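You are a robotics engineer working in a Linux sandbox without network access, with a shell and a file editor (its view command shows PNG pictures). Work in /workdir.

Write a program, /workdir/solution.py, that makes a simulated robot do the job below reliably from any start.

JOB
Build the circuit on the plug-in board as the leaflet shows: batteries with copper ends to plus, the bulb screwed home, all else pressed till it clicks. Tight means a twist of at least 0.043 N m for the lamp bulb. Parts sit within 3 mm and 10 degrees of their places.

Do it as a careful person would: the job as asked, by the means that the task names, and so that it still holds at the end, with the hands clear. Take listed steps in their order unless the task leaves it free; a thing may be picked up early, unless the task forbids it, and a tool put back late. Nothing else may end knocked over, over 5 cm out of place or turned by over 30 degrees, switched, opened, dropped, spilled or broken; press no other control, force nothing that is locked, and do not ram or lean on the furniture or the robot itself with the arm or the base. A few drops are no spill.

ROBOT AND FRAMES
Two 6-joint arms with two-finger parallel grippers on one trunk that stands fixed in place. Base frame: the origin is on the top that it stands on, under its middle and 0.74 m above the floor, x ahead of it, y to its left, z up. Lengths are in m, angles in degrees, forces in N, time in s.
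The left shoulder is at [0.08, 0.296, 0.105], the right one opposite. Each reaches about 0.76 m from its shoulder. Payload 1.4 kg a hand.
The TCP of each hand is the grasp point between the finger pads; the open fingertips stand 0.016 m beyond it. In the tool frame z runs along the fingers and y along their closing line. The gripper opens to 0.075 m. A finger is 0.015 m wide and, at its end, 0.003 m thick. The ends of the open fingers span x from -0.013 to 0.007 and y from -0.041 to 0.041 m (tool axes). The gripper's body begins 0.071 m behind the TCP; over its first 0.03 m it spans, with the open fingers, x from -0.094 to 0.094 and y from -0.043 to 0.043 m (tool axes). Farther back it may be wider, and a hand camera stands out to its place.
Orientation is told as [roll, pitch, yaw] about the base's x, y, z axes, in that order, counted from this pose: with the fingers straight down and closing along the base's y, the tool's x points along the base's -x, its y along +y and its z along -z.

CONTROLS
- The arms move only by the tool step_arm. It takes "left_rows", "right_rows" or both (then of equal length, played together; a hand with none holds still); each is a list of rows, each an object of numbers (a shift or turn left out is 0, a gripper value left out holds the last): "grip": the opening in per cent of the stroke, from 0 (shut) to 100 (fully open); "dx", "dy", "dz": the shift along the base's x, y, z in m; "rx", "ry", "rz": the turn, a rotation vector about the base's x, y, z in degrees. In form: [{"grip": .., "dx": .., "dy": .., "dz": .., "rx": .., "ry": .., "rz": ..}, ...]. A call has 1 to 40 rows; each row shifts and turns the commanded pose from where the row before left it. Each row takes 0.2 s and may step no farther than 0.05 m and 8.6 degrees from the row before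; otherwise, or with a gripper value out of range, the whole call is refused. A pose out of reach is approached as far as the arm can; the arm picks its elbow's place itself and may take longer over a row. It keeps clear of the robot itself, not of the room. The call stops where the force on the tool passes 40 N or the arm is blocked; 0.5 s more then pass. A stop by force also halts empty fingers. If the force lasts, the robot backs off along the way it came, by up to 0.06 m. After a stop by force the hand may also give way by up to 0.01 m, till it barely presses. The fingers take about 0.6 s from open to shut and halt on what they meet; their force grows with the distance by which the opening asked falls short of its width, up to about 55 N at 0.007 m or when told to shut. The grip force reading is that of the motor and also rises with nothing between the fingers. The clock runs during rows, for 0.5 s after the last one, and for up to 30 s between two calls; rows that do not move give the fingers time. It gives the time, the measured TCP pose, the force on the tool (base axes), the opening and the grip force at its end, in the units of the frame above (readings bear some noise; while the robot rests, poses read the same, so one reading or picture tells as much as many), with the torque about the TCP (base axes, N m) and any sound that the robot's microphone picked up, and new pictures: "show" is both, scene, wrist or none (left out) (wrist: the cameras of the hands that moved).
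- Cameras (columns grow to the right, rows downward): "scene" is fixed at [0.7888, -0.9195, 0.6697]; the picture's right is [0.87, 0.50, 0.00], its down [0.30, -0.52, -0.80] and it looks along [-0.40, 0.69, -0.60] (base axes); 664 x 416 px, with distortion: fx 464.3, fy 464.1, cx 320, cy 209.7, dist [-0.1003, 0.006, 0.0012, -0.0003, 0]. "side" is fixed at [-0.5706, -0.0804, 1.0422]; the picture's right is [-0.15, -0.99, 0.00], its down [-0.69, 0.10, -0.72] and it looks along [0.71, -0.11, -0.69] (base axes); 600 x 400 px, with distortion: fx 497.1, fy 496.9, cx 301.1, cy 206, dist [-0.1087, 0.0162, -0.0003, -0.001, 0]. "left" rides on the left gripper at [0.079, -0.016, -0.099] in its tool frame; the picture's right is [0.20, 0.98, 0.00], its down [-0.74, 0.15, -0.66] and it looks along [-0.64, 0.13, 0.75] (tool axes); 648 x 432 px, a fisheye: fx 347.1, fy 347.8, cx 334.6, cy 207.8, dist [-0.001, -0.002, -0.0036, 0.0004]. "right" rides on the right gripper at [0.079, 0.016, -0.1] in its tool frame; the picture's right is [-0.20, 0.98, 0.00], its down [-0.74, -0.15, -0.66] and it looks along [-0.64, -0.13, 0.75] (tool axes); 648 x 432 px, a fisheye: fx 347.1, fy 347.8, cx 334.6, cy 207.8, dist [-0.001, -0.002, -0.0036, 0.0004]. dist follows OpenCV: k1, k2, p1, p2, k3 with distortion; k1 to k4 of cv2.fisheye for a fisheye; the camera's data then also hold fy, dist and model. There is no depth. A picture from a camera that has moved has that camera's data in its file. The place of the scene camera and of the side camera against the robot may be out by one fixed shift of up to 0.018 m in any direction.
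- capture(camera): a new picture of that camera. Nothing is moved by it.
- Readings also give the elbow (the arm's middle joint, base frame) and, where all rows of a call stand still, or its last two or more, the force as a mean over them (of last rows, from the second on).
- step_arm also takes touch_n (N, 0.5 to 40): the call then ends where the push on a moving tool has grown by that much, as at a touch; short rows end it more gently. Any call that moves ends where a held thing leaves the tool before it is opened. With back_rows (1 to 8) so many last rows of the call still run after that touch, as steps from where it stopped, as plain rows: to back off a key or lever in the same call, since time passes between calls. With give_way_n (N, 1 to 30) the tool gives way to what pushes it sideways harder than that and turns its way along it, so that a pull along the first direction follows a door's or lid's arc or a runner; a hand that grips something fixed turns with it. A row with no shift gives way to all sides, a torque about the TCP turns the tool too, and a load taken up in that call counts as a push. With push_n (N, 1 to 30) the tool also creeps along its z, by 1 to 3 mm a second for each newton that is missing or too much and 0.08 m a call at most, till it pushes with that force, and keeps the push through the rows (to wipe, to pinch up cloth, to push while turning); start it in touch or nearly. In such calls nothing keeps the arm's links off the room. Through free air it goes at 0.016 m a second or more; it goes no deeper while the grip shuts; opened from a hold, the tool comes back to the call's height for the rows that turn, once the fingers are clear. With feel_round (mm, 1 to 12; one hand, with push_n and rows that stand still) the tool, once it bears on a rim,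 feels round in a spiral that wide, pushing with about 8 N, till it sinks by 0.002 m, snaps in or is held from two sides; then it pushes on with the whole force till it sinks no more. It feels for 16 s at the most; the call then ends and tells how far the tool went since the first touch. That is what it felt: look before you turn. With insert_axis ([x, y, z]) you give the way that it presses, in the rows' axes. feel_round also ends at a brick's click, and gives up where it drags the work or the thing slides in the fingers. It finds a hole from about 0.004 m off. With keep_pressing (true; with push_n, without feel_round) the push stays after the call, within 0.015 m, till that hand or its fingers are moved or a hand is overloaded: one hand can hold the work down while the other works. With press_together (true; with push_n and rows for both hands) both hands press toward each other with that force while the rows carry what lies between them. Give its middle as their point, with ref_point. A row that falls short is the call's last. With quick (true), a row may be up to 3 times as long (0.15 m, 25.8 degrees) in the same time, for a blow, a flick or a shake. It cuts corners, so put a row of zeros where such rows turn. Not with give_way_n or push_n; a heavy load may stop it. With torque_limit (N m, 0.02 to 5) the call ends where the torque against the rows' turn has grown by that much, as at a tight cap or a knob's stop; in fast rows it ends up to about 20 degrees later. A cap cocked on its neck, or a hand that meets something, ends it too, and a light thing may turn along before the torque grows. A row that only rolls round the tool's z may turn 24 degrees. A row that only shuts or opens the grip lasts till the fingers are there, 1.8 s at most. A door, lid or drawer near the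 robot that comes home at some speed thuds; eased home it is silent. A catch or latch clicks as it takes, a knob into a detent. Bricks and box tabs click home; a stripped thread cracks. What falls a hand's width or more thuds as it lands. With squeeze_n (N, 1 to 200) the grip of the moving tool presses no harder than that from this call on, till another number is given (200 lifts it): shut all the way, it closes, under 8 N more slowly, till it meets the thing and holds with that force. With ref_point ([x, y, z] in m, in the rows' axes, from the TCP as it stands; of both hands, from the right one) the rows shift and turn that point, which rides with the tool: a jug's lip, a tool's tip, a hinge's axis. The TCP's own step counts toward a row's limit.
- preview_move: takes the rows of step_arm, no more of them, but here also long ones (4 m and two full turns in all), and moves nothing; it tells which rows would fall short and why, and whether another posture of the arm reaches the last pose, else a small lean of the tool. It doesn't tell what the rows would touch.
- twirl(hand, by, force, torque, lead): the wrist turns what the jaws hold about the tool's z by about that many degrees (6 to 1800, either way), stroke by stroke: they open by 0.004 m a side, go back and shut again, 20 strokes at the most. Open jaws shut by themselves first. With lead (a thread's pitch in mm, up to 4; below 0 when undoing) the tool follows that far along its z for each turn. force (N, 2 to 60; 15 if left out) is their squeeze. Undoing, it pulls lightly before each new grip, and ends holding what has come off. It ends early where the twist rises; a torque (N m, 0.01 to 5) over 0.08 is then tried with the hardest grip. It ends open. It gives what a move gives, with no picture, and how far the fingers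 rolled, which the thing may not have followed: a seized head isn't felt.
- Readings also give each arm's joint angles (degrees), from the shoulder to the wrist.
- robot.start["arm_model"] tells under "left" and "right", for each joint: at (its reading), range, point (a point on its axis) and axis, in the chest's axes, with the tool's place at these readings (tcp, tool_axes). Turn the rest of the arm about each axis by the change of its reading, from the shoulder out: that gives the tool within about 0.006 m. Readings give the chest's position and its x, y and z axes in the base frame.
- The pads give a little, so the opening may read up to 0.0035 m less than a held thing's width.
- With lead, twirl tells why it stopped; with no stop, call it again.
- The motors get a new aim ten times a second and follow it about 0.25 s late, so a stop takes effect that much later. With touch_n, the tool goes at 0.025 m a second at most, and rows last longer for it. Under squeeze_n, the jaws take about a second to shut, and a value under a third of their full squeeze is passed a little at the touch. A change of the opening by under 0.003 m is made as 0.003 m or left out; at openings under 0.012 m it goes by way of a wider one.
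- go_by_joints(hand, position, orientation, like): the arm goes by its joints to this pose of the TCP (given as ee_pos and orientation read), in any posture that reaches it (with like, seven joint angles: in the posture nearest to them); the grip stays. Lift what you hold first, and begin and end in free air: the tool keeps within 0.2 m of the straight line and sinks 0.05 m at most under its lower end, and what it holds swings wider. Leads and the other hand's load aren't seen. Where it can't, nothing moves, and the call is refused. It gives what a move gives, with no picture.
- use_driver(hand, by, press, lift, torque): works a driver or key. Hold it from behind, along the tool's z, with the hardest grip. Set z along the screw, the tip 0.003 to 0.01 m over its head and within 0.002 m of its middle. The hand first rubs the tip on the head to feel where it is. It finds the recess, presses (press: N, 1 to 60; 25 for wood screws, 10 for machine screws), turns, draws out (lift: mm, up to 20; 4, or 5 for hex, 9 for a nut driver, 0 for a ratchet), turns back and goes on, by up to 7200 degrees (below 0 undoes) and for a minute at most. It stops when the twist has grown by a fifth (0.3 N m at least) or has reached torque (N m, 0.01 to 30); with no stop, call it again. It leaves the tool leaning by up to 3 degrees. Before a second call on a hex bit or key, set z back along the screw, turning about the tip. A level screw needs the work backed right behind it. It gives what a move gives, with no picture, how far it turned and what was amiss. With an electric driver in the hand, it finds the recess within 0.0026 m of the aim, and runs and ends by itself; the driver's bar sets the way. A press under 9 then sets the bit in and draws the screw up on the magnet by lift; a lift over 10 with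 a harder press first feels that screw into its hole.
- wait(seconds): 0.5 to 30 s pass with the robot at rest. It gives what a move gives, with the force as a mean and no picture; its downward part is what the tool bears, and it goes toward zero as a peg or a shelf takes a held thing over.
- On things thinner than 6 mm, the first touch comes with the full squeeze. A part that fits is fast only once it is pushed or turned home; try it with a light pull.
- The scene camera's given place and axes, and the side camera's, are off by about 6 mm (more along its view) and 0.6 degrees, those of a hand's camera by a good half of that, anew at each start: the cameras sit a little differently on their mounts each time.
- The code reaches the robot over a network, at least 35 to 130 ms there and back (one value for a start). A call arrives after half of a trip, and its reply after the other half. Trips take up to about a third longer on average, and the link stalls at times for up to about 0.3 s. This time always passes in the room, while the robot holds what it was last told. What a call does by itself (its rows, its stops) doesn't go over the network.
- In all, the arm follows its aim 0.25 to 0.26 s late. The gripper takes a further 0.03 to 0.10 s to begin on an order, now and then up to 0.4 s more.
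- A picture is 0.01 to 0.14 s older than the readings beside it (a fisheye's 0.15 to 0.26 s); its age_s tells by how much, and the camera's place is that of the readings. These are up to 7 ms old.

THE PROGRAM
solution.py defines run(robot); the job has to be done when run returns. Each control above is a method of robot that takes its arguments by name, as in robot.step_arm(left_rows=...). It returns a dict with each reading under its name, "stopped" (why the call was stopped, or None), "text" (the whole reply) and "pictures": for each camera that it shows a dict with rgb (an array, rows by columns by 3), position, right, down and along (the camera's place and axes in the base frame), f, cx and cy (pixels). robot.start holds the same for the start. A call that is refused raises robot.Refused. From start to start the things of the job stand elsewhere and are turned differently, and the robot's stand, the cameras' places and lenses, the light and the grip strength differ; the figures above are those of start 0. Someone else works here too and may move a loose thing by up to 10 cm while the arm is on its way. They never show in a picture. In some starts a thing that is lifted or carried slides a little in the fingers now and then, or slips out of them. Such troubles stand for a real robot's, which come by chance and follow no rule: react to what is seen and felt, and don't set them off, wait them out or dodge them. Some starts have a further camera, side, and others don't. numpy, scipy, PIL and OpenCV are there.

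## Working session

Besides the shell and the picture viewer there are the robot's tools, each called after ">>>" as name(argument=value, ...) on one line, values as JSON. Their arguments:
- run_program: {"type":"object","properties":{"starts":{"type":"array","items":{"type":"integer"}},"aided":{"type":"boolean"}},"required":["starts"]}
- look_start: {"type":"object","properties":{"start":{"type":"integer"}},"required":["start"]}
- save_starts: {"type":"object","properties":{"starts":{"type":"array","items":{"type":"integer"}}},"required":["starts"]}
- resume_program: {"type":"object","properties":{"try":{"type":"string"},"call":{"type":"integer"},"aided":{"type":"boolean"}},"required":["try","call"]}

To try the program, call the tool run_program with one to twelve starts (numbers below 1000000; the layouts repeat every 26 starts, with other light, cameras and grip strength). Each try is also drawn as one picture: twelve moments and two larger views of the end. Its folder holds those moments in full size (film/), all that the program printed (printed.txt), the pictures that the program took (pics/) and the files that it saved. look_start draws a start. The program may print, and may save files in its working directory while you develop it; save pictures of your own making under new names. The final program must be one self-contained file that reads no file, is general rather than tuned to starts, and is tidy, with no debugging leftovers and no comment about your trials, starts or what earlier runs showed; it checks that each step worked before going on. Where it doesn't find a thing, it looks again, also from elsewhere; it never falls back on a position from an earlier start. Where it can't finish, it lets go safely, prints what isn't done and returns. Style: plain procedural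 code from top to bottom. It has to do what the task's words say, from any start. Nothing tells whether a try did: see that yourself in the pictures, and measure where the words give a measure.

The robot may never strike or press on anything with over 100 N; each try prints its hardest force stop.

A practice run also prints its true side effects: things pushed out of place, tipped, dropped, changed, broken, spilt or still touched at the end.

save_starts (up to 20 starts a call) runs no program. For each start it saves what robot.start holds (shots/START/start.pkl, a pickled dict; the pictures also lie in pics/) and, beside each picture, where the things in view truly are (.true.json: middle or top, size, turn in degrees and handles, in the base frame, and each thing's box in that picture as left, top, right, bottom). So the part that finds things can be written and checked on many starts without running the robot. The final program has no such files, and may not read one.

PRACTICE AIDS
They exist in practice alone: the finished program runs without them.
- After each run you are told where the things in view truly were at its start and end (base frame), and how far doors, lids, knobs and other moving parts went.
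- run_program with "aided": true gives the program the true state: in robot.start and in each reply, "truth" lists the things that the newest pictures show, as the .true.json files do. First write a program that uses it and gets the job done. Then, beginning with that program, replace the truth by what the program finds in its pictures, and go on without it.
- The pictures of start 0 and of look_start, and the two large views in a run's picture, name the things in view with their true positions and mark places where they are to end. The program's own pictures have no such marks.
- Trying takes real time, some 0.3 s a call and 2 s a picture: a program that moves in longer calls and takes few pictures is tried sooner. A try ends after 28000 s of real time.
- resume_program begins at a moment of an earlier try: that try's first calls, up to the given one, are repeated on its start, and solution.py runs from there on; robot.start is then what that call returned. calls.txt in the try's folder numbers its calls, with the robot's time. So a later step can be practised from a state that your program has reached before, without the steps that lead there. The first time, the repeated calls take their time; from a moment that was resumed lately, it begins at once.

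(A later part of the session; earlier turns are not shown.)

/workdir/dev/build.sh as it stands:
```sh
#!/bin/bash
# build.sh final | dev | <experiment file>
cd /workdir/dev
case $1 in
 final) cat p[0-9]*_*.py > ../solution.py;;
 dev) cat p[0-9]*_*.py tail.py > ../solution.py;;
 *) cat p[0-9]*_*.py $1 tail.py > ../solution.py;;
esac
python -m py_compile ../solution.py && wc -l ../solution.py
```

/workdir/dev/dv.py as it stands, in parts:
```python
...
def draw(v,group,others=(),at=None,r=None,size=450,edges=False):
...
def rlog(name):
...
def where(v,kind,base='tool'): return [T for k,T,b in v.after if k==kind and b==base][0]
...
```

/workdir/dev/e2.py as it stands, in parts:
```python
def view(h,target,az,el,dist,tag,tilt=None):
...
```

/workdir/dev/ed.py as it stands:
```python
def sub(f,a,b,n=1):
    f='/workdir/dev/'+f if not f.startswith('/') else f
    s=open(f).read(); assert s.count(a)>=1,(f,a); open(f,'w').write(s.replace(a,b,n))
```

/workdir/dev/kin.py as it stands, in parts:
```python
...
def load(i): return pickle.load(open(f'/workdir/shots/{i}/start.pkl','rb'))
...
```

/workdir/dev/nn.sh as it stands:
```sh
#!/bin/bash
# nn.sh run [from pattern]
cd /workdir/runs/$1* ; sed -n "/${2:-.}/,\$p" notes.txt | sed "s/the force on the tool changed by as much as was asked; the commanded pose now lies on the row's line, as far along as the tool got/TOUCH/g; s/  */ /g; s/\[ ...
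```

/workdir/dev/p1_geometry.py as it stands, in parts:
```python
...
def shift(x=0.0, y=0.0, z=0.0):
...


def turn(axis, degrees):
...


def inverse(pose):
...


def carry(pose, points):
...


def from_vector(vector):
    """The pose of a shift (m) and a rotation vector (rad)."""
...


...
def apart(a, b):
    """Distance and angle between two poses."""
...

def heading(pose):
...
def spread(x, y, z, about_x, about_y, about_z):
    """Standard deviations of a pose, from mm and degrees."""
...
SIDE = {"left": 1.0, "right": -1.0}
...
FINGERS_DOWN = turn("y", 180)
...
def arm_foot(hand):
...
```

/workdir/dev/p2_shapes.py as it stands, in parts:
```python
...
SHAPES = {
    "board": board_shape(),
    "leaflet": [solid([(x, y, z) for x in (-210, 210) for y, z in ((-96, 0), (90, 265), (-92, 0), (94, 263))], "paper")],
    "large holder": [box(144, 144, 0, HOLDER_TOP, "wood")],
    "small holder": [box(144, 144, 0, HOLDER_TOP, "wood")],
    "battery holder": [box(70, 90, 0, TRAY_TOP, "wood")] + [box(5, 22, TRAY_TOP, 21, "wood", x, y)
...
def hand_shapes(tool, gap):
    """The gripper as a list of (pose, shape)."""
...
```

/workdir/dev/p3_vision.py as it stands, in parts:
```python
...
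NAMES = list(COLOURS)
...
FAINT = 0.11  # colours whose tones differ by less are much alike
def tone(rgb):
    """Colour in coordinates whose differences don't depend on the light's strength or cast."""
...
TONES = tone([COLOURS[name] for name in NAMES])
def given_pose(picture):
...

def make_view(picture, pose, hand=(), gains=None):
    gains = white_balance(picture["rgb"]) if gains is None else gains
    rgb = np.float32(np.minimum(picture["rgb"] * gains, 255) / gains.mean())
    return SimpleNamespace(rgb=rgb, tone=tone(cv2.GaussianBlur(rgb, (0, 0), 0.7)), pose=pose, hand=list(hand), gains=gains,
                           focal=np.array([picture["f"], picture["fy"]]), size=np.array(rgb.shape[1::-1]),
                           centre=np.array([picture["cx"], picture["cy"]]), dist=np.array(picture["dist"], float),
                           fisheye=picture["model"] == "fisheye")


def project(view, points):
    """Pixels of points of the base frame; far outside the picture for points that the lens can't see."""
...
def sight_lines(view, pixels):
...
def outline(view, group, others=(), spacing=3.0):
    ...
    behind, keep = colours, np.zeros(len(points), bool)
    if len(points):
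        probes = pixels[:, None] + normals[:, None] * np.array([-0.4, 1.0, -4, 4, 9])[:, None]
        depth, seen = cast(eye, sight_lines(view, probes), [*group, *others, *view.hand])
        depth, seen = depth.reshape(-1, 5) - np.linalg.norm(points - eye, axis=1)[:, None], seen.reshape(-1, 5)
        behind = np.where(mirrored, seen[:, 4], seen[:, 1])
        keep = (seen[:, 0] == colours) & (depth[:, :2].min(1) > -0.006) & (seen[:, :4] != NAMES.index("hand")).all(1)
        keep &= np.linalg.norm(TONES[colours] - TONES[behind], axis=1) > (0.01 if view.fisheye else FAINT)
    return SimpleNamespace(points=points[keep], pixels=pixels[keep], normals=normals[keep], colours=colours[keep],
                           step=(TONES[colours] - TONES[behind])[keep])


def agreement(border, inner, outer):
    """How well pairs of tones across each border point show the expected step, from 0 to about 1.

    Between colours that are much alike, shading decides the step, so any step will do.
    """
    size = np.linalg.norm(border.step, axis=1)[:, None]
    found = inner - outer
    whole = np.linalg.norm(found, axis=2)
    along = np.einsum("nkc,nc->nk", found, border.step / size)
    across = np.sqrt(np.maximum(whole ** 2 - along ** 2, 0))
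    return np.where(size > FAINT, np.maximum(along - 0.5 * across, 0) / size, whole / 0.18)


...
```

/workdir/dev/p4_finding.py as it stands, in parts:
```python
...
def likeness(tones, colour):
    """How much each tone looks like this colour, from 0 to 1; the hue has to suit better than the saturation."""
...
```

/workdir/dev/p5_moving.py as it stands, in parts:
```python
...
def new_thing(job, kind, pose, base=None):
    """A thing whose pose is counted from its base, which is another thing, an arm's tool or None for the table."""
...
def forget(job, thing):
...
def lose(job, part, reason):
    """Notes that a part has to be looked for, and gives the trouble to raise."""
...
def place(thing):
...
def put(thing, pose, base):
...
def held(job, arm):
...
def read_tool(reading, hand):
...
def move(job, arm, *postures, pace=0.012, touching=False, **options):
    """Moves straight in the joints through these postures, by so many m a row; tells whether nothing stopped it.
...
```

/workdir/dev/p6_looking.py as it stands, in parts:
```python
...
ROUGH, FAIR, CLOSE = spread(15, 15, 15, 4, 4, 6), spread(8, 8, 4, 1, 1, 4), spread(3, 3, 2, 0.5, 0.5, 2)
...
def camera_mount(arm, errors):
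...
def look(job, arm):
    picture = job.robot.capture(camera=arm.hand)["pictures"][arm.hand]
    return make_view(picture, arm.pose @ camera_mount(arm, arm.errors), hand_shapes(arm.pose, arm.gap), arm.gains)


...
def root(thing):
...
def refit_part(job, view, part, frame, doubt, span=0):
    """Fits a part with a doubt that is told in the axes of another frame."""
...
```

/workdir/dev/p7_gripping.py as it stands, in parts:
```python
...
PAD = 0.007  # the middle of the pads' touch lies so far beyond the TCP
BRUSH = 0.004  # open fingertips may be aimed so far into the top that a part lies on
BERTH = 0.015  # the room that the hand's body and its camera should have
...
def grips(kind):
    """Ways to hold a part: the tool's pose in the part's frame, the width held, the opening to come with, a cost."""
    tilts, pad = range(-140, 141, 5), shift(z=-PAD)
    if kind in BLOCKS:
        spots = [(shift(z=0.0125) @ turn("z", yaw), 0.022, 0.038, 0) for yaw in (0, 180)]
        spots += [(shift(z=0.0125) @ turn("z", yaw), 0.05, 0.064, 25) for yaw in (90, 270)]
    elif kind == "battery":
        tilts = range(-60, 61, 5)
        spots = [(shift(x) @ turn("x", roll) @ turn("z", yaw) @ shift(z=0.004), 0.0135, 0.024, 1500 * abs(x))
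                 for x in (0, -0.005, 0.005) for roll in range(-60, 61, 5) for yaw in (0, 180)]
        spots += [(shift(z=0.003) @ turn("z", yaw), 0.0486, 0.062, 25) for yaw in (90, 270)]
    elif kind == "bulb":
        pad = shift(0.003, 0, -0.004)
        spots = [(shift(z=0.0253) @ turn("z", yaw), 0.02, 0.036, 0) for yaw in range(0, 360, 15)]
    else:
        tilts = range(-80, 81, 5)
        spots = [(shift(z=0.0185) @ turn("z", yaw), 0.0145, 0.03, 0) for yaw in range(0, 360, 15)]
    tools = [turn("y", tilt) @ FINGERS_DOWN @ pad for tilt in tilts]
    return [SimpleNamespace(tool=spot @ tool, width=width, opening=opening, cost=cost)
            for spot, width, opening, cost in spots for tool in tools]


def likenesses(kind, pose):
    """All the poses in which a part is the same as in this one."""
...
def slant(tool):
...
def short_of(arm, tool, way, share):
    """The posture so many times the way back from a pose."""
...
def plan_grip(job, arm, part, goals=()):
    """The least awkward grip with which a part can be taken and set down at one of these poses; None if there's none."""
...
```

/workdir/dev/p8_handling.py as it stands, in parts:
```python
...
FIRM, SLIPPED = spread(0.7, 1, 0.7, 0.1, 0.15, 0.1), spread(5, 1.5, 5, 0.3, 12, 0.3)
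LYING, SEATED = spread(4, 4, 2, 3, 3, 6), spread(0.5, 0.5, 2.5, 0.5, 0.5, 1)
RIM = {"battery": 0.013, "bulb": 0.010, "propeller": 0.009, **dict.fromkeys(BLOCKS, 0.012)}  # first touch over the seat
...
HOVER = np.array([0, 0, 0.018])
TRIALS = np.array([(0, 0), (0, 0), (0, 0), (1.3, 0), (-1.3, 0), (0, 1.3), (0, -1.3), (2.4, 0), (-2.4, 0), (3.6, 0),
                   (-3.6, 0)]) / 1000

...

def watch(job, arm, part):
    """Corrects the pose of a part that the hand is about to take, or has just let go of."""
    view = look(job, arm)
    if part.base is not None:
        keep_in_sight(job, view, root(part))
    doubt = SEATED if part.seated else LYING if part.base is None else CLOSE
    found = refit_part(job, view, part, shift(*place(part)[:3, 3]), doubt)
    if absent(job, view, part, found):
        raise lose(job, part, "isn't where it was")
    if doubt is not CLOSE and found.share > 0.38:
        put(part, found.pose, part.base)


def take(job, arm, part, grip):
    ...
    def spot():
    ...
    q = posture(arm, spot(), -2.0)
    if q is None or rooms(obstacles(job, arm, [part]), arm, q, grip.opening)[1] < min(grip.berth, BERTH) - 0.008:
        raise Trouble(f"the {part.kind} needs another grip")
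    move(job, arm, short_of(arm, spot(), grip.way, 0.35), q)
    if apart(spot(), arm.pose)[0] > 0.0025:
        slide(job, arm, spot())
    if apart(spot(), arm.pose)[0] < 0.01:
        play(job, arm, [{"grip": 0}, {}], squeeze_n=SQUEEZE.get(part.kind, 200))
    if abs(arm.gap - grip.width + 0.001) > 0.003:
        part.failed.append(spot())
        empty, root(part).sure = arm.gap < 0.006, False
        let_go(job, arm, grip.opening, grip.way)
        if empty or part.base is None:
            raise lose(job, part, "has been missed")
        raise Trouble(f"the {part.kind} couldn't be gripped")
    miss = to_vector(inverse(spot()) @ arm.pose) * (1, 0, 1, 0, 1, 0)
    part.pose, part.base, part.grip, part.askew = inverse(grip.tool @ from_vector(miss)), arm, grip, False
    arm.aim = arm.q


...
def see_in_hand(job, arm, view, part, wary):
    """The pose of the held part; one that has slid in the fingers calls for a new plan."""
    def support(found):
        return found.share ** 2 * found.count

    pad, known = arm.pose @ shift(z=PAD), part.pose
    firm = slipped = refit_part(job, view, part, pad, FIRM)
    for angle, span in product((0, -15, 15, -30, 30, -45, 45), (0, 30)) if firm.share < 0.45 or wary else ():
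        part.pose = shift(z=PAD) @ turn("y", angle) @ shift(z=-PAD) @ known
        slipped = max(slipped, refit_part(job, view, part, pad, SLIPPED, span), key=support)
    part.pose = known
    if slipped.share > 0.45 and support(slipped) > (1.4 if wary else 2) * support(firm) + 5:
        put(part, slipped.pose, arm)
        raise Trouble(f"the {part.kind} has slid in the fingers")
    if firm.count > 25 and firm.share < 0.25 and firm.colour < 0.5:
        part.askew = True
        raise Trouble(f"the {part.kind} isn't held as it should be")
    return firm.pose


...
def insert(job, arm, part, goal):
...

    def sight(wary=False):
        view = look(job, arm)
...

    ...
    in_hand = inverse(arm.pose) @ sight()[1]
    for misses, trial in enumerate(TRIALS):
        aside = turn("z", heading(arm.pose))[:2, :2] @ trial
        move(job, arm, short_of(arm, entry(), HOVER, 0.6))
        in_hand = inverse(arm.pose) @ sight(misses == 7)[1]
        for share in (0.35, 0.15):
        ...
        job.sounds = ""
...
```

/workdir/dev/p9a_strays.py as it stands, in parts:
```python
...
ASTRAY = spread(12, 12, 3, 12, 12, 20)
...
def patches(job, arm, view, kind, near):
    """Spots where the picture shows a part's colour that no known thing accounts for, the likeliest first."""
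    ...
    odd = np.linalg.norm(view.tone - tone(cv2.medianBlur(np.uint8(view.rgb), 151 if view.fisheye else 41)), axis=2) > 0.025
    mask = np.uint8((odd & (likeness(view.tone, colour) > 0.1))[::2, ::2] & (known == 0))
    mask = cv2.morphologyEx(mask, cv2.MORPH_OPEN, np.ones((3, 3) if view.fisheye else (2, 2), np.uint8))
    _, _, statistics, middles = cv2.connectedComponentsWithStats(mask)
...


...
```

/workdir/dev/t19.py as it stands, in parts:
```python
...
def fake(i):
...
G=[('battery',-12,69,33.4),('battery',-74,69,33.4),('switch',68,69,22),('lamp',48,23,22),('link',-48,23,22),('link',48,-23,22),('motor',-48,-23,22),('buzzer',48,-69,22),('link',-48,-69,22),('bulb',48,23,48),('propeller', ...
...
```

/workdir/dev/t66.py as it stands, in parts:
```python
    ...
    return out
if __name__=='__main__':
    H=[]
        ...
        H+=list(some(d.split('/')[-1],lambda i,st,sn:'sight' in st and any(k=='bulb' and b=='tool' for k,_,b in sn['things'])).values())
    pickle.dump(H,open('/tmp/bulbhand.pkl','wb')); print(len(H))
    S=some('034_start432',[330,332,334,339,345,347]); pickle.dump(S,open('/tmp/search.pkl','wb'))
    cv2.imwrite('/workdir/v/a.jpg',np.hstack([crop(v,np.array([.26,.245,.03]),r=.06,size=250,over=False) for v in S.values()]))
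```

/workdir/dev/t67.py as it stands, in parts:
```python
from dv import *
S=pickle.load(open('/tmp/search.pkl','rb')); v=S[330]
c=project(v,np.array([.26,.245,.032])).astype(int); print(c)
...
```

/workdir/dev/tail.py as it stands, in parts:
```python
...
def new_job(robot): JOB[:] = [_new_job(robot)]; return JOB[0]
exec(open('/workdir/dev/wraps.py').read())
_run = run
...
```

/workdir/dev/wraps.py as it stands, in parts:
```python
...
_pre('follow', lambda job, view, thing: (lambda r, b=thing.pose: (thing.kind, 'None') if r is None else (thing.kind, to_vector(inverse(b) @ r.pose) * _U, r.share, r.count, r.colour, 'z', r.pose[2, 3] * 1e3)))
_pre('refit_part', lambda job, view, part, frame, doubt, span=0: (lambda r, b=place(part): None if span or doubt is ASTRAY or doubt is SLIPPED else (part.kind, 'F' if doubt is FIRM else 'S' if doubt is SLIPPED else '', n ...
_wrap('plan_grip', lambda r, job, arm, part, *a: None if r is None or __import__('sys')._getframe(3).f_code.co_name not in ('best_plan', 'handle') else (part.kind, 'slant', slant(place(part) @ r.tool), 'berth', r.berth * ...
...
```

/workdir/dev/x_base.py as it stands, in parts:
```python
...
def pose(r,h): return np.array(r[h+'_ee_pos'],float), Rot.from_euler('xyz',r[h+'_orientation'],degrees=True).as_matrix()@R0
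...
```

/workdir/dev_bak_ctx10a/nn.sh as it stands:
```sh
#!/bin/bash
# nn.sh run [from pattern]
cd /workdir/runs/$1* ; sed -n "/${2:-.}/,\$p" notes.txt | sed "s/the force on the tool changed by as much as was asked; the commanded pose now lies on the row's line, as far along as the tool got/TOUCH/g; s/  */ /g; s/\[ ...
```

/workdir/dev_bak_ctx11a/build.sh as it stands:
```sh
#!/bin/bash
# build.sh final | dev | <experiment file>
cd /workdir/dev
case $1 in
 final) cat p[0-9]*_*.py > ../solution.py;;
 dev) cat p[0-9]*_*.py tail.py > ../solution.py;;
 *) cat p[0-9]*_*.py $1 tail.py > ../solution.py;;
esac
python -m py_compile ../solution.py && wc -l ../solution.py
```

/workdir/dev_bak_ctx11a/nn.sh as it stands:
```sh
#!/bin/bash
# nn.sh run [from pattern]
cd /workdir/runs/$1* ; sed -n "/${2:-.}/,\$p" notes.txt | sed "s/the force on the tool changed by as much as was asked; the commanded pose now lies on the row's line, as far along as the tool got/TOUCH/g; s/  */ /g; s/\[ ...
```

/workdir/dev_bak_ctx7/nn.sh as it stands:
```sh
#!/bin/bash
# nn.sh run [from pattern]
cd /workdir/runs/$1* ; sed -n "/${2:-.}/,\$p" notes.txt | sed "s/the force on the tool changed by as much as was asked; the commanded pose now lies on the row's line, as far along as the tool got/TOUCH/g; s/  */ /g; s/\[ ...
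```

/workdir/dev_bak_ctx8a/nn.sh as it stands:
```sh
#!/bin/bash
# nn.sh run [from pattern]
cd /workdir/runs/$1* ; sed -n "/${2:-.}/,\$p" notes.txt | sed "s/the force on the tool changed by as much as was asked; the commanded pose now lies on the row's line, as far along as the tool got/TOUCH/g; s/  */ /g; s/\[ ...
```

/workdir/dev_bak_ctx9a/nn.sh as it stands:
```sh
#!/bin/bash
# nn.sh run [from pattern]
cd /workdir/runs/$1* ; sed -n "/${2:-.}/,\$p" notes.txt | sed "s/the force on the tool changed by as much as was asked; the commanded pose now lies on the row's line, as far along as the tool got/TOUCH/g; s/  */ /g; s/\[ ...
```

```bash
cd /workdir/dev && python - <<'E'
from ed import sub
sub('p9a_strays.py','''    mask = np.uint8((odd & (likeness(view.tone, colour) > 0.1))[::2, ::2] & (known == 0))
''','''    warm = view.tone[..., 2] > 0.012 if colour == "glass" else True
    mask = np.uint8((odd & warm & (likeness(view.tone, colour) > 0.1))[::2, ::2] & (known == 0))
''')
# grips
sub('p7_gripping.py','''    tilts, pad = range(-140, 141, 5), shift(z=-PAD)
''','''    tilts = range(-140, 141, 5)
''')
sub('p7_gripping.py','''        spots = [(shift(x) @ turn("x", roll) @ turn("z", yaw) @ shift(z=0.004), 0.0135, 0.024, 1500 * abs(x))
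                 for x in (0, -0.005, 0.005) for roll in range(-60, 61, 5) for yaw in (0, 180)]
''','''        spots = [(shift(x) @ turn("x", roll) @ turn("z", yaw) @ shift(z=0.004), 0.014, opening, cost + 1500 * abs(x))
                 for x in (0, -0.005, 0.005) for roll in range(-70, 71, 5) for yaw in (0, 180)
                 for opening, cost in [(0.024, 0), (0.02, 15)][:1 + (abs(roll) > 35)]]
''')
sub('p7_gripping.py','''        pad = shift(0.003, 0, -0.004)
        spots = [(shift(z=0.0253) @ turn("z", yaw), 0.02, 0.036, 0) for yaw in range(0, 360, 15)]
''','''        spots = [(shift(z=0.0253) @ turn("z", yaw), 0.0195, 0.036, 0) for yaw in range(0, 360, 15)]
''')
sub('p7_gripping.py','0.0145, 0.03, 0)','0.0147, 0.03, 0)')
sub('p7_gripping.py','''    tools = [turn("y", tilt) @ FINGERS_DOWN @ pad for tilt in tilts]
''','''    tools = [turn("y", tilt) @ FINGERS_DOWN @ (DEEP if (kind, tilt) == ("bulb", 0) else shift(z=-PAD)) for tilt in tilts]
''')
sub('p7_gripping.py','''BRUSH = 0.004''','''DEEP = shift(0.003, 0, -0.004)  # a grip farther from the pads' edges, for a thing that may wander between them
BRUSH = 0.004''')
sub('p8_handling.py','''    if abs(arm.gap - grip.width + 0.001) > 0.003:
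''','''    if not -0.004 < arm.gap - grip.width < 0.0004:
''')
E
cat > t68.py <<'E'
from dv import *
def job_of(v):
    job=SimpleNamespace(things=[],arms={},lost=[])
    for k,T,b in v.before: new_thing(job,k,T)
    arm=SimpleNamespace(hand=v.cam,base=None,pose=v.tool,gap=v.gap); job.board=[t for t in job.things if t.kind=='board'][0]
    for t,(k,T,b) in zip(job.things,v.before):
        if b=='tool': put(t,T,arm)
    return job,arm
if __name__=='__main__':
  S=pickle.load(open('/tmp/search.pkl','rb'))
  for i,v in S.items():
    job,arm=job_of(v); print(i,np.round(np.array(patches(job,arm,v,'bulb',np.array([.31,.24,.02])))*1e3).tolist())
E
python t68.py
```

```text
330 [[265.0, 248.0, 22.0], [293.0, 214.0, 22.0], [309.0, 264.0, 22.0]]
332 [[320.0, 218.0, 22.0], [297.0, 252.0, 22.0], [268.0, 248.0, 22.0], [289.0, 219.0, 22.0]]
334 [[298.0, 248.0, 22.0], [316.0, 217.0, 22.0], [267.0, 252.0, 22.0]]
339 [[302.0, 259.0, 22.0], [317.0, 217.0, 22.0]]
345 [[335.0, 230.0, 22.0]]
347 []
```

```bash
cd /workdir/dev && cat > t69.py <<'E'
from t68 import *
import dv
H=pickle.load(open('/tmp/bulbhand.pkl','rb')); np.set_printoptions(precision=1)
_ag=dv.agreement
def anystep(border,inner,outer):
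    a=_ag(border,inner,outer); g=(border.colours==NAMES.index('glass'))[:,None]
    return np.where(g,np.linalg.norm(inner-outer,axis=2)/.18,a)
ims=[]
for v in H:
    job,arm=job_of(v); part=held(job,arm)[0]; pad=arm.pose@shift(z=PAD); s=v.tag+' dz%.1f'%(sight_lines(v,project(v,pad[:3,3]))[0][2])
    for ag,doubt in ((_ag,FIRM),(anystep,spread(1,1,1,3,3,3)),(anystep,spread(2.5,1,2.5,10,12,10))):
        dv.agreement=ag
        f=max((refit_part(job,v,part,pad,doubt,sp) for sp in ((0,) if doubt[0]<.002 else (0,30))),key=lambda f:f.share**2*f.count)
        s+=' | %s %.2f'%(carry(inverse(arm.pose),f.pose[:3,3])*1e3-part.pose[:3,3]*1e3,f.share)
    print(s)
    if v.tag in('432 269','432 291','432 313','386 267','386 269'): ims.append(draw(v,[(f.pose,SHAPES['bulb'])],at=place(part)[:3,3],r=.04,size=300))
cv2.imwrite('/workdir/v/a.jpg',np.hstack(ims))
E
python t69.py
```

```text
357 293 dz-0.8 | [ 0.6 -0.   0.3] 0.82 | [0.6 0.2 0.2] 0.84 | [ 0.8  0.3 -0.2] 0.81
357 295 dz-0.8 | [ 0.6 -0.2  0.2] 0.83 | [1.7 0.3 0.2] 0.90 | [ 2.1  0.3 -0.4] 0.88
362 372 dz-0.8 | [-0.2 -0.3 -0.2] 0.53 | [ 0.6 -0.3 -0.8] 0.80 | [ 1.  -0.2 -1.2] 0.81
362 374 dz-0.8 | [-0.5 -0.3 -0.7] 0.58 | [ 0.9 -0.2 -0.7] 0.85 | [ 1.5  0.1 -1.1] 0.67
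368 318 dz-0.9 | [-0.1 -0.4 -0.4] 0.81 | [ 0.  -0.4 -0.8] 0.84 | [ 1.1 -0.1 -2.3] 0.90
368 320 dz-0.9 | [ 0.1 -0.1 -0.2] 0.76 | [ 1.1 -0.1 -0.1] 0.77 | [ 1.7  0.3 -0.9] 0.81
386 267 dz-0.1 | [-0.7 -0.1 -0.6] 0.43 | [-0.4 -0.1 -0.6] 0.39 | [ 2.5 -0.6 -3.6] 0.66
386 269 dz-0.1 | [-0.8 -0.4 -0.7] 0.38 | [-0.6 -0.2 -0.8] 0.47 | [-0.8 -3.1 -0.9] 0.54
386 271 dz-0.4 | [-0.2 -1.2 -0.1] 0.06 | [ 0.6 -0.4  0.7] 0.30 | [11.7  9.2  7.6] 0.55
386 273 dz0.0 | [ 0.  -0.1  0. ] 0.57 | [-0.  -0.2  0.1] 0.67 | [-0.2 -0.2  0.3] 0.65
386 275 dz0.0 | [-0.  -0.1  0. ] 0.52 | [-0.1 -0.3  0.2] 0.61 | [-0.8 -0.2  0.9] 0.61
418 376 dz-0.8 | [ 0.2 -0.1  0.1] 0.71 | [ 1.1 -0.5  0. ] 0.75 | [ 1.1 -0.6 -0.1] 0.75
418 378 dz-0.8 | [ 0.5 -0.1 -0.1] 0.73 | [ 1.3 -0.2 -0.1] 0.74 | [ 1.5 -0.2 -0.3] 0.76
419 289 dz-0.8 | [0.7 0.3 0.3] 0.52 | [0.7 0.3 0.4] 0.78 | [0.8 0.3 0.3] 0.76
419 291 dz-0.8 | [0.7 0.3 0.4] 0.50 | [ 2.4  0.9 -0.1] 0.84 | [ 3.2  1.1 -1.3] 0.87
421 410 dz-0.8 | [ 0.2 -0.2 -0.2] 0.74 | [ 1.3 -0.  -0.3] 0.83 | [ 1.9  0.  -0.4] 0.76
421 412 dz-0.8 | [ 0.2 -0.1 -0.2] 0.61 | [ 1.2 -0.3 -0.1] 0.79 | [ 1.3 -0.3 -0.2] 0.79
432 269 dz-0.2 | [-0.6  0.3 -0.4] 0.22 | [-0.9  0.2 -0.5] 0.71 | [-1.2  0.2 -0.3] 0.69
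432 291 dz0.0 | [0.6 2.4 0.1] 0.18 | [0.9 3.4 0.5] 0.60 | [0.1 3.8 1.6] 0.65
432 313 dz0.0 | [-0.1  1.4 -0.1] 0.04 | [2.2 3.6 0.8] 0.49 | [ 2.7  3.6 -0.4] 0.53
432 315 dz-0.3 | [ 0.  -0.3 -0. ] 0.48 | [ 0.2 -0.2 -0.1] 0.50 | [ 0.7 -0.2 -0.5] 0.51
432 317 dz-0.3 | [ 0.2 -0.3  0.1] 0.41 | [-0.2 -0.9  0.2] 0.40 | [ 0.4 -1.  -1.1] 0.48
436 347 dz-0.8 | [-0.3  0.2 -0.2] 0.45 | [ 0.5  0.3 -0.1] 0.79 | [ 0.7  0.4 -0.1] 0.73
436 349 dz-0.8 | [-0.1  0.  -0.2] 0.62 | [ 0.9  0.5 -0.4] 0.84 | [ 2.1  0.9 -1.8] 0.90
```

```bash
cd /workdir/dev && python t59.py 034_start418:link:308,313,319,343 034_start421:battery:147 033_start386:propeller:390,397,412,436,450 >/dev/null
```

```text
(no output)
```

View /workdir/v/a.jpg

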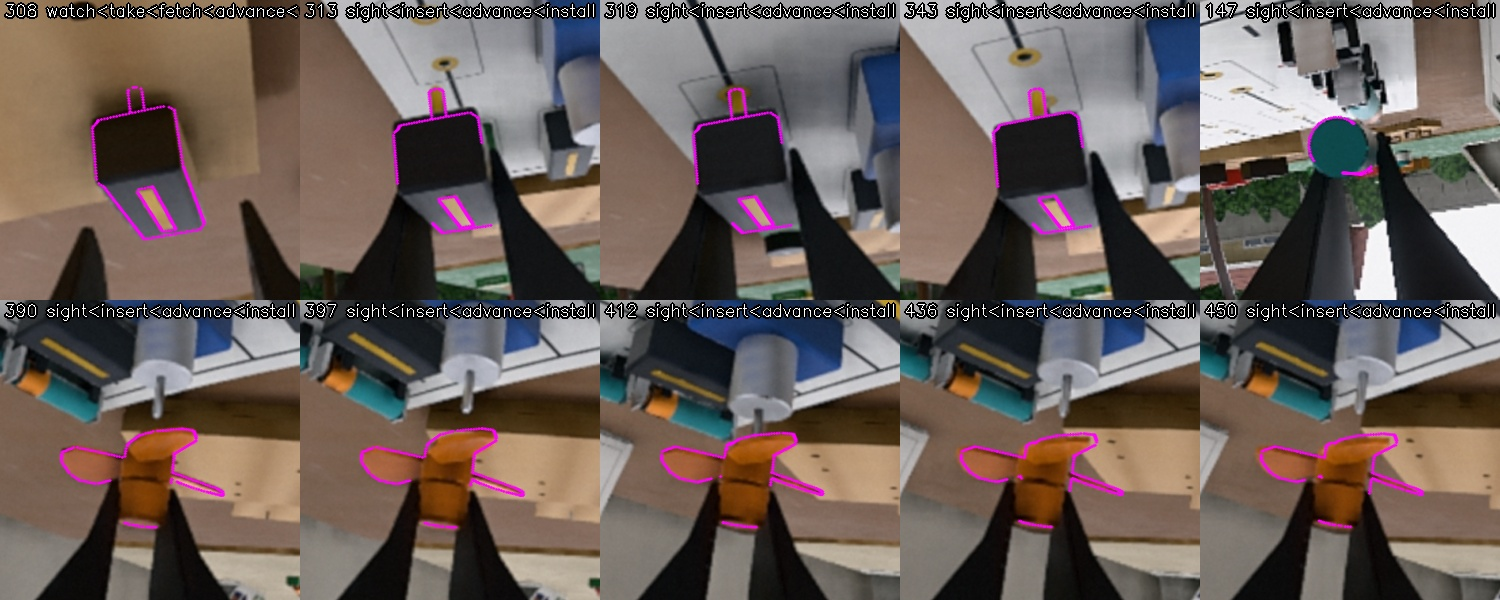

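```bash
cd /workdir/dev && cat > t70.py <<'E'
from dv import *
np.set_printoptions(precision=1)
for n in ('034_start432','034_start421','034_start436'):
    L=rlog(n); last=None; out=[]; grip=[]
    for i,(nm,st,kw,r,sn) in enumerate(L[:520]):
        for c,p in (r.get('pictures') or {}).items():
            if c in SIDE and last: out.append((1e3*apart(read_tool(last,c)@sn['mount'][c],given_pose(p))[0],i+1))
        if 'right_ee_pos' in r and nm!='capture':
            h='left' if 'left_rows' in kw else 'right'
            if 'squeeze_n' in kw: grip.append((np.array(r[h+'_ee_pos'])-last[h+'_ee_pos'])*1e3)
            last=r
    a=np.array(out); print(n,'creep before picture',np.quantile(a[:,0],[.5,.9,.99,1]),'capture keys',[k for k in L[1-1][3] if 'ee_pos' in k],[k for l in L if l[0]=='capture' for k in l[3]][:8]); print(' closing',np.linalg.norm(grip,axis=1))
E
python t70.py
```

```text
034_start432 creep before picture [0.4 0.6 1.2 1.3] capture keys ['left_ee_pos', 'right_ee_pos'] ['stopped', 'text', 'taken', 'pictures', 'stopped', 'text', 'taken', 'pictures']
 closing [0.7 0.7 0.9 0.4 0.4 1.  1.4 1.5 0.5 0.6 0.2 5.7 3.2 3.6]
034_start421 creep before picture [0.3 0.5 0.9 1.2] capture keys ['left_ee_pos', 'right_ee_pos'] ['stopped', 'text', 'taken', 'pictures', 'stopped', 'text', 'taken', 'pictures']
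 closing [1.4 1.8 0.5 0.6 0.4 2.4 1.  2.1 1.3 1.  0.  1.  0.6 1.  0.7 1.  0.7 0.4 0.4 3.2 1.  1.4]
034_start436 creep before picture [0.4 0.6 1.1 1.2] capture keys ['left_ee_pos', 'right_ee_pos'] ['stopped', 'text', 'taken', 'pictures', 'stopped', 'text', 'taken', 'pictures']
 closing [1.  0.4 0.7 0.4 1.  2.  0.9 1.4 0.8 0.6 0.9 0.3 0.2 0.8 1.2 0.  1.8 2.2 2.4 2.2 2.5 2.2 1.6 2.9 0.4]
```

```bash
cd /workdir/dev && python - <<'E'
from ed import sub
sub('p3_vision.py','''def make_view(picture, pose, hand=(), gains=None):''','''def make_view(picture, pose, hand=(), gains=None, holding=False):''')
sub('p3_vision.py','''fisheye=picture["model"] == "fisheye")''','''fisheye=picture["model"] == "fisheye", holding=holding)''')
sub('p3_vision.py','''    return SimpleNamespace(points=points[keep], pixels=pixels[keep], normals=normals[keep], colours=colours[keep],
                           step=(TONES[colours] - TONES[behind])[keep])
''','''    step = TONES[colours] - TONES[behind]
    vague = (np.linalg.norm(step, axis=1) <= FAINT) | (colours == NAMES.index("glass")) & view.holding
    return SimpleNamespace(points=points[keep], pixels=pixels[keep], normals=normals[keep], step=step[keep],
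                           vague=vague[keep])
''')
sub('p3_vision.py','''    Between colours that are much alike, shading decides the step, so any step will do.''','''    Between colours that are much alike, and on glass between the fingers, shading decides, so any step will do.''')
sub('p3_vision.py','''np.where(size > FAINT, np.maximum(along - 0.5 * across, 0) / size, whole / 0.18)''','''np.where(border.vague[:, None], whole / 0.18, np.maximum(along - 0.5 * across, 0) / size)''')
sub('p6_looking.py','''    return make_view(picture, arm.pose @ camera_mount(arm, arm.errors), hand_shapes(arm.pose, arm.gap), arm.gains)''','''    return make_view(picture, arm.pose @ camera_mount(arm, arm.errors), hand_shapes(arm.pose, arm.gap), arm.gains,
                     bool(held(job, arm)))''')
sub('p8_handling.py','''LYING, SEATED =''','''BALL_FIRM, BALL_SLIPPED = spread(1, 1, 1, 3, 3, 3), spread(2.5, 1, 2.5, 6, 12, 6)
LYING, SEATED =''')
sub('p8_handling.py','''TRIALS = np.array([(0, 0), (0, 0), (0, 0), (1.3, 0), (-1.3, 0), (0, 1.3), (0, -1.3), (2.4, 0), (-2.4, 0), (3.6, 0),
                   (-3.6, 0)]) / 1000''','''TRIALS = np.array([(0, 0), (0, 0), (1.3, 0), (-1.3, 0), (0, 0), (2.5, 0), (-2.5, 0), (0, 1.3), (0, -1.3), (3.7, 0),
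                   (-3.7, 0)]) / 1000''')
sub('p8_handling.py','''    if doubt is not CLOSE and found.share > 0.38:
        put(part, found.pose, part.base)
''','''    if doubt is not CLOSE and found.share > 0.38:
        put(part, found.pose, part.base)
    return found
''')
sub('p8_handling.py','''    watch(job, arm, part)
    move(job, arm, short_of(arm, spot(), grip.way, 0.7))
    watch(job, arm, part)
''','''    fits = [watch(job, arm, part)]
    move(job, arm, short_of(arm, spot(), grip.way, 0.7))
    fits.append(watch(job, arm, part))
    if part.seated and all(found.share < 0.35 and found.colour < 0.6 for found in fits):
        raise lose(job, part, "doesn't lie in its seat")
''')
sub('p8_handling.py','''    part.pose, part.base, part.grip, part.askew = inverse(grip.tool @ from_vector(miss)), arm, grip, False
''','''    part.pose, part.base, part.grip = inverse(grip.tool @ from_vector(miss)), arm, grip
    part.askew, part.trials = False, list(TRIALS)
''')
sub('p8_handling.py','''    def support(found):
        return found.share ** 2 * found.count

    pad, known = arm.pose @ shift(z=PAD), part.pose
    firm = slipped = refit_part(job, view, part, pad, FIRM)
''','''    def support(found):
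        slid = carry(inverse(pad) @ found.pose @ inverse(known), (0, 0, PAD))
        return found.share ** 2 * found.count * (abs(slid[1]) < 0.003)

    pad, known = arm.pose @ shift(z=PAD), part.pose
    little, much = (BALL_FIRM, BALL_SLIPPED) if part.kind == "bulb" else (FIRM, SLIPPED)
    firm = slipped = refit_part(job, view, part, pad, little)
''')
sub('p8_handling.py','refit_part(job, view, part, pad, SLIPPED, span)','refit_part(job, view, part, pad, much, span)')
sub('p8_handling.py','''    for misses, trial in enumerate(TRIALS):
        aside = turn("z", heading(arm.pose))[:2, :2] @ trial
''','''    while part.trials:
        aside = turn("z", heading(arm.pose))[:2, :2] @ part.trials.pop(0)
''')
sub('p8_handling.py','sight(misses == 7)','sight(len(part.trials) == 6)')
sub('wraps.py',"None if span or doubt is ASTRAY or doubt is SLIPPED else (part.kind, 'F' if doubt is FIRM else","None if span or doubt is ASTRAY or doubt is SLIPPED or doubt is BALL_SLIPPED else (part.kind, 'F' if doubt is FIRM or doubt is BALL_FIRM else")
E
grep -n "\.colours" p*.py; cat > t71.py <<'E'
from t19 import *
import t19
rng=np.random.default_rng(int(sys.argv[1]))
for i in range(int(sys.argv[1]),26,2):
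    s='%2d'%i; t0=time.time()
    for rep in range(3):
        job,arm=fake(i); arm.errors[:8]=rng.normal(0,1,8)*[0,1,1,1.5,1.5,2,.008,.008]
        tray=[t for t in job.things if t.kind=='battery holder'][0]; tray.pose=shift(*rng.normal(0,.004,2))@tray.pose@turn('z',rng.normal(0,2))
        job.things=[t for t in job.things if root(t).kind!='large holder']
        B=sorted([t for t in job.things if t.kind=='battery'],key=lambda t:np.linalg.norm(place(t)[:3,3]-arm_foot(arm.hand)))
        if np.linalg.norm((place(B[1])[:3,3]-arm_foot(arm.hand))[:2])<.6: break
        forget(job,B[0]); b=plan_grip(job,arm,B[1])
        s+=' | NONE' if b is None else ' | sl%2.0f b%2.0f c%3.0f o%2.0f'%(slant(place(B[1])@b.tool),b.berth*1e3,b.cost,b.opening*1e3)
    for k,*g in G[-2:]:
        job,arm=fake(i); p=[t for t in job.things if t.kind==k][0]; new_thing(job,'lamp' if k=='bulb' else 'motor',shift(g[0]/1e3,g[1]/1e3,.022),job.board)
        b=plan_grip(job,arm,p,likenesses(k,job.board.pose@shift(*np.array(g)/1e3))); s+=' | %s '%k[:4]+('NONE' if b is None else 'sl%2.0f c%3.0f'%(slant(place(p)@b.tool),b.cost))
    print(s,'%.0fs'%(time.time()-t0),flush=True)
E
(python t71.py 0 > /tmp/a0 2>&1 & python t71.py 1 > /tmp/a1 2>&1; wait); sort -n /tmp/a0 /tmp/a1
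```

```text
 0 | sl42 b41 c 49 o24 | sl42 b41 c 49 o24 | sl42 b41 c 49 o24 | bulb sl 0 c  3 | prop sl 0 c  9 2s
 1 | sl54 b15 c 79 o24 | sl54 b15 c 76 o24 | sl56 b14 c 86 o24 | bulb sl 0 c  3 | prop sl 0 c  4 3s
 2 | sl60 b17 c106 o24 | sl60 b17 c 96 o24 | sl60 b17 c 96 o24 | bulb sl 0 c  2 | prop sl 0 c  3 4s
 3 | sl48 b34 c 67 o24 | sl48 b34 c 68 o24 | sl48 b34 c 67 o24 | bulb sl 0 c  3 | prop sl 0 c  2 3s
 4 | sl50 b22 c 50 o24 | sl45 b33 c 45 o24 | sl45 b34 c 45 o24 | bulb sl 5 c 12 | prop sl 0 c  0 2s
 5 | sl52 b18 c 70 o24 | sl53 b17 c 73 o24 | sl53 b17 c 72 o24 | bulb sl 0 c  2 | prop sl 0 c  2 4s
 6 | sl54 b15 c 74 o24 | sl54 b15 c 74 o24 | sl52 b24 c 70 o24 | bulb sl 0 c  4 | prop sl 0 c  0 3s
 7 | sl40 b46 c 40 o24 | sl40 b46 c 40 o24 | sl40 b46 c 40 o24 | bulb sl 0 c  1 | prop sl 0 c  3 1s
 8 | bulb sl 0 c  0 | prop sl 0 c  2 1s
 9 | sl52 b24 c 70 o24 | sl52 b24 c 70 o24 | sl52 b24 c 70 o24 | bulb sl 0 c  2 | prop sl 0 c  3 3s
10 | sl45 b20 c 70 o24 | sl42 b24 c 65 o24 | sl44 b19 c 69 o24 | bulb sl 0 c  9 | prop sl15 c 24 4s
11 | sl57 b19 c 90 o24 | sl60 b17 c 95 o24 | sl57 b19 c 82 o24 | bulb sl 5 c 12 | prop sl 0 c  3 3s
12 | sl42 b47 c 56 o24 | sl46 b36 c 62 o24 | sl47 b30 c 58 o24 | bulb sl 0 c  4 | prop sl 0 c  0 3s
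13 | bulb sl25 c 38 | prop sl30 c 52 1s
14 | bulb sl 0 c  3 | prop sl 0 c  0 2s
15 | sl50 b21 c 53 o24 | sl46 b31 c 51 o24 | sl46 b31 c 50 o24 | bulb sl 0 c  0 | prop sl 0 c  2 2s
16 | bulb sl45 c 68 | prop sl50 c 75 1s
17 | sl54 b15 c 73 o24 | sl54 b15 c 73 o24 | sl50 b21 c 61 o24 | bulb sl 0 c  3 | prop sl 0 c  3 3s
18 | sl55 b16 c 93 o24 | sl55 b13 c106 o24 | sl55 b13 c104 o24 | bulb sl 0 c  3 | prop sl 0 c  1 4s
19 | bulb sl 0 c  4 | prop sl 0 c  7 1s
20 | sl57 b19 c 83 o24 | sl57 b19 c 85 o24 | sl57 b18 c 82 o24 | bulb sl 0 c  1 | prop sl 0 c  3 3s
21 | sl40 b44 c 41 o24 | sl40 b44 c 41 o24 | sl40 b44 c 41 o24 | bulb sl 0 c 12 | prop sl 0 c  1 2s
22 | bulb sl45 c 68 | prop sl40 c 68 1s
23 | bulb sl 0 c  2 | prop sl 0 c  3 2s
24 | sl50 b21 c 57 o24 | sl50 b21 c 58 o24 | sl55 b11 c 73 o24 | bulb sl 0 c 10 | prop sl 0 c  2 2s
25 | sl45 b44 c 63 o24 | sl48 b34 c 67 o24 | sl48 b34 c 67 o24 | bulb sl 0 c  3 | prop sl 0 c 11 3s
```

```bash
cd /workdir/dev && cat resume.py && cat >> t61.py <<'E'
b=plan_grip(job,arm,part); print(b and (slant(place(part)@b.tool),b.cost,b.opening,b.berth))
E
python t61.py | tail -1; echo "034_start434/cp_step1.pkl 1" > resume.txt; ./build.sh resume.py
```

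```text
def run(robot):
    """dev: goes on from a checkpoint named in resume.txt; second word = last step"""
    path, *rest = open('/workdir/dev/resume.txt').read().split()
    if path == '-':
        job = new_job(robot); arm = survey(job); job.board.sure = True; first = 0
    else:
        job = restore(robot, path); arm = max(job.arms.values(), key=lambda a: len(a.sightings)); first = getattr(job, 'step', 0)
        job.lost = getattr(job, 'lost', []); job.board.sure = True
        for a in job.arms.values(): a.gains = getattr(a, 'gains', np.ones(3))
        for t in job.things:
            for k, v in dict(sure=False, home=False, seated=False, presses=0, origin=(t.pose, t.base), failed=[], due=None).items():
                if not hasattr(t, k): setattr(t, k, v)
    job.step = first - 1
    for kind, x, y, z in STEPS[first:int(rest[0]) + 1]:
        install(job, arm, kind, shift(x / 1000, y / 1000, (BOARD_TOP + z) / 1000))
    job.step += 1; checkpoint(job, 'end')
    travel(job, arm, raised_posture(arm))
(np.float64(57.53396902168733), np.float64(109.51470332846516), 0.02, np.float64(0.017104484731800856))
1981 ../solution.py
```

>>> resume_program(try="034_start434", call=55)

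```text
start 434: the program ran to its end; ended at 131 s after 22 calls; force stops 0; side effects: none; picture: runs/035_start434/film.png
truly, at the start (base frame, m): circuit board middle [0.413, -0.161, 0.02], turned -41.0 degrees; battery middle [0.747, -0.365, 0.023], turned -80.0 degrees; battery middle [0.791, -0.357, 0.023], turned -80.0 degrees; switch block middle [0.511, -0.45, 0.035], turned -37.0 degrees; link block middle [0.235, -0.078, 0.03], turned -48.0 degrees; lamp block middle [0.447, -0.402, 0.036], turned -37.0 degrees; motor block middle [0.221, 0.004, 0.048], turned -48.0 degrees; link block middle [0.495, -0.338, 0.03], turned -37.0 degrees; link block middle [0.559, -0.386, 0.03], turned -37.0 degrees; buzzer block middle [0.302, -0.018, 0.035], turned -48.0 degrees; lamp bulb middle [0.113, 0.04, 0.03], turned -35.0 degrees; toy propeller middle [0.148, 0.082, 0.023], turned -35.0 degrees; large block holder middle [0.503, -0.394, 0.013], turned -37.0 degrees; bulb holder middle [0.134, 0.07, 0.011], turned -35.0 degrees; leaflet middle [0.536, 0.069, 0.133], turned -42.0 degrees; small block holder middle [0.245, -0.022, 0.013], turned -48.0 degrees
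truly, at the end (base frame, m): circuit board middle [0.414, -0.162, 0.02], turned -41.0 degrees; battery middle [0.449, -0.101, 0.033], turned -41.0 degrees; battery middle [0.402, -0.061, 0.033], turned -41.0 degrees; switch block middle [0.511, -0.45, 0.035], turned -37.0 degrees; link block middle [0.235, -0.078, 0.03], turned -48.0 degrees; lamp block middle [0.447, -0.402, 0.036], turned -37.0 degrees; motor block middle [0.221, 0.004, 0.048], turned -48.0 degrees; link block middle [0.495, -0.338, 0.03], turned -37.0 degrees; link block middle [0.559, -0.386, 0.03], turned -37.0 degrees; buzzer block middle [0.302, -0.018, 0.035], turned -48.0 degrees; lamp bulb middle [0.113, 0.04, 0.03], turned -35.0 degrees; toy propeller middle [0.148, 0.082, 0.023], turned -35.0 degrees
calls 23 pics 5 real 47 cpu 2
```

```bash
cd /workdir/dev && ./nn.sh 035 . 150 | grep -v "detect\|follow board"; echo "034_start436/cp_step0.pkl 1" > resume.txt
```

```text
0 t99 checkpoint step1
3 t105 follow battery holder [-9.36 -3.26 1.74 -0.42 -1.21 -1.1 ] 0.81 250 0.78 z -0.32
3 t105 refit_part battery [0.11 0.83 -0.09 0.04 0.01 -0.17] 0.77 81 0.78
5 t107 follow battery holder [0.07 -0.53 1.13 0.28 -0.07 -0.18] 0.77 297 0.69 z 0.79
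5 t107 refit_part battery [-0.02 0.53 0.03 0.42 0.06 -0.12] 0.78 98 0.65
8 t111 take battery gap 12.9 miss [1.02 0. -0.05 -0. 0.06 -0. ]
11 t116 refit_part battery F [0.18 0.31 0.26 0. -0. 0.01] 0.54 74 0.29
13 t118 refit_part battery F [0.22 -0.01 0.16 -0. 0.01 -0.01] 0.6 73 0.34
16 t121 move insert z 52.52 sl 11.74 n 2 F [0.1 0.6 0.9] T [0.01 0.03 -0.01]
16 t121 insert battery slant 11.74 [-0.43 1.07 7.57 0.56 -0.04 0.01] F [0.1 0.6 0.9]
17 t121 ! play<move<w<press_home {'heard': 'snap'}
17 t123 move press_home z 41.26 sl 12.0 n 1 F [2.6 1.5 12.7] T [0.04 0.24 -0.01]
18 t124 press_home battery True [-0.85 -0.08 -1.43] turn [0.11 0.43 -0.08] F [-5.8 -3.3 -2.5]
21 t127 refit_part battery [-0.38 -0.2 1.35 0.01 0. 0.85] 0.61 95 0.91
21 t127 advance True
21 t127 install battery DONE
21 t127 checkpoint end
```

>>> resume_program(try="034_start436", call=28)

```text
start 436: the program ran to its end; ended at 170 s after 77 calls; force stops 0; side effects: none; picture: runs/036_start436/film.png
truly, at the start (base frame, m): circuit board middle [0.354, -0.228, 0.02], turned -25.0 degrees; battery middle [0.745, -0.38, 0.023], turned -40.0 degrees; battery middle [0.773, -0.346, 0.023], turned -40.0 degrees; switch block middle [0.512, -0.487, 0.035], turned -40.0 degrees; link block middle [0.175, -0.122, 0.03], turned -40.0 degrees; lamp block middle [0.45, -0.436, 0.036], turned -40.0 degrees; motor block middle [0.151, -0.043, 0.048], turned -40.0 degrees; link block middle [0.501, -0.375, 0.03], turned -40.0 degrees; link block middle [0.563, -0.425, 0.03], turned -40.0 degrees; buzzer block middle [0.233, -0.054, 0.035], turned -40.0 degrees; lamp bulb middle [0.215, 0.087, 0.03], turned -76.0 degrees; toy propeller middle [0.268, 0.096, 0.023], turned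 -76.0 degrees; large block holder middle [0.507, -0.431, 0.013], turned -40.0 degrees; bulb holder middle [0.249, 0.096, 0.011], turned -76.0 degrees; leaflet middle [0.6, -0.066, 0.133], turned -43.0 degrees; small block holder middle [0.178, -0.066, 0.013], turned -40.0 degrees
truly, at the end (base frame, m): circuit board middle [0.354, -0.228, 0.02], turned -25.0 degrees; battery middle [0.372, -0.16, 0.033], turned -23.0 degrees; battery middle [0.315, -0.134, 0.033], turned -24.0 degrees; switch block middle [0.512, -0.487, 0.035], turned -40.0 degrees; link block middle [0.175, -0.122, 0.03], turned -40.0 degrees; lamp block middle [0.45, -0.436, 0.036], turned -40.0 degrees; motor block middle [0.151, -0.043, 0.048], turned -40.0 degrees; link block middle [0.501, -0.375, 0.03], turned -40.0 degrees; link block middle [0.563, -0.425, 0.03], turned -40.0 degrees; buzzer block middle [0.233, -0.054, 0.035], turned -40.0 degrees; lamp bulb middle [0.215, 0.087, 0.03], turned -76.0 degrees; toy propeller middle [0.268, 0.096, 0.023], turned -76.0 degrees
the battery has slid in the fingers; trying again
calls 78 pics 20 real 142 cpu 10
```

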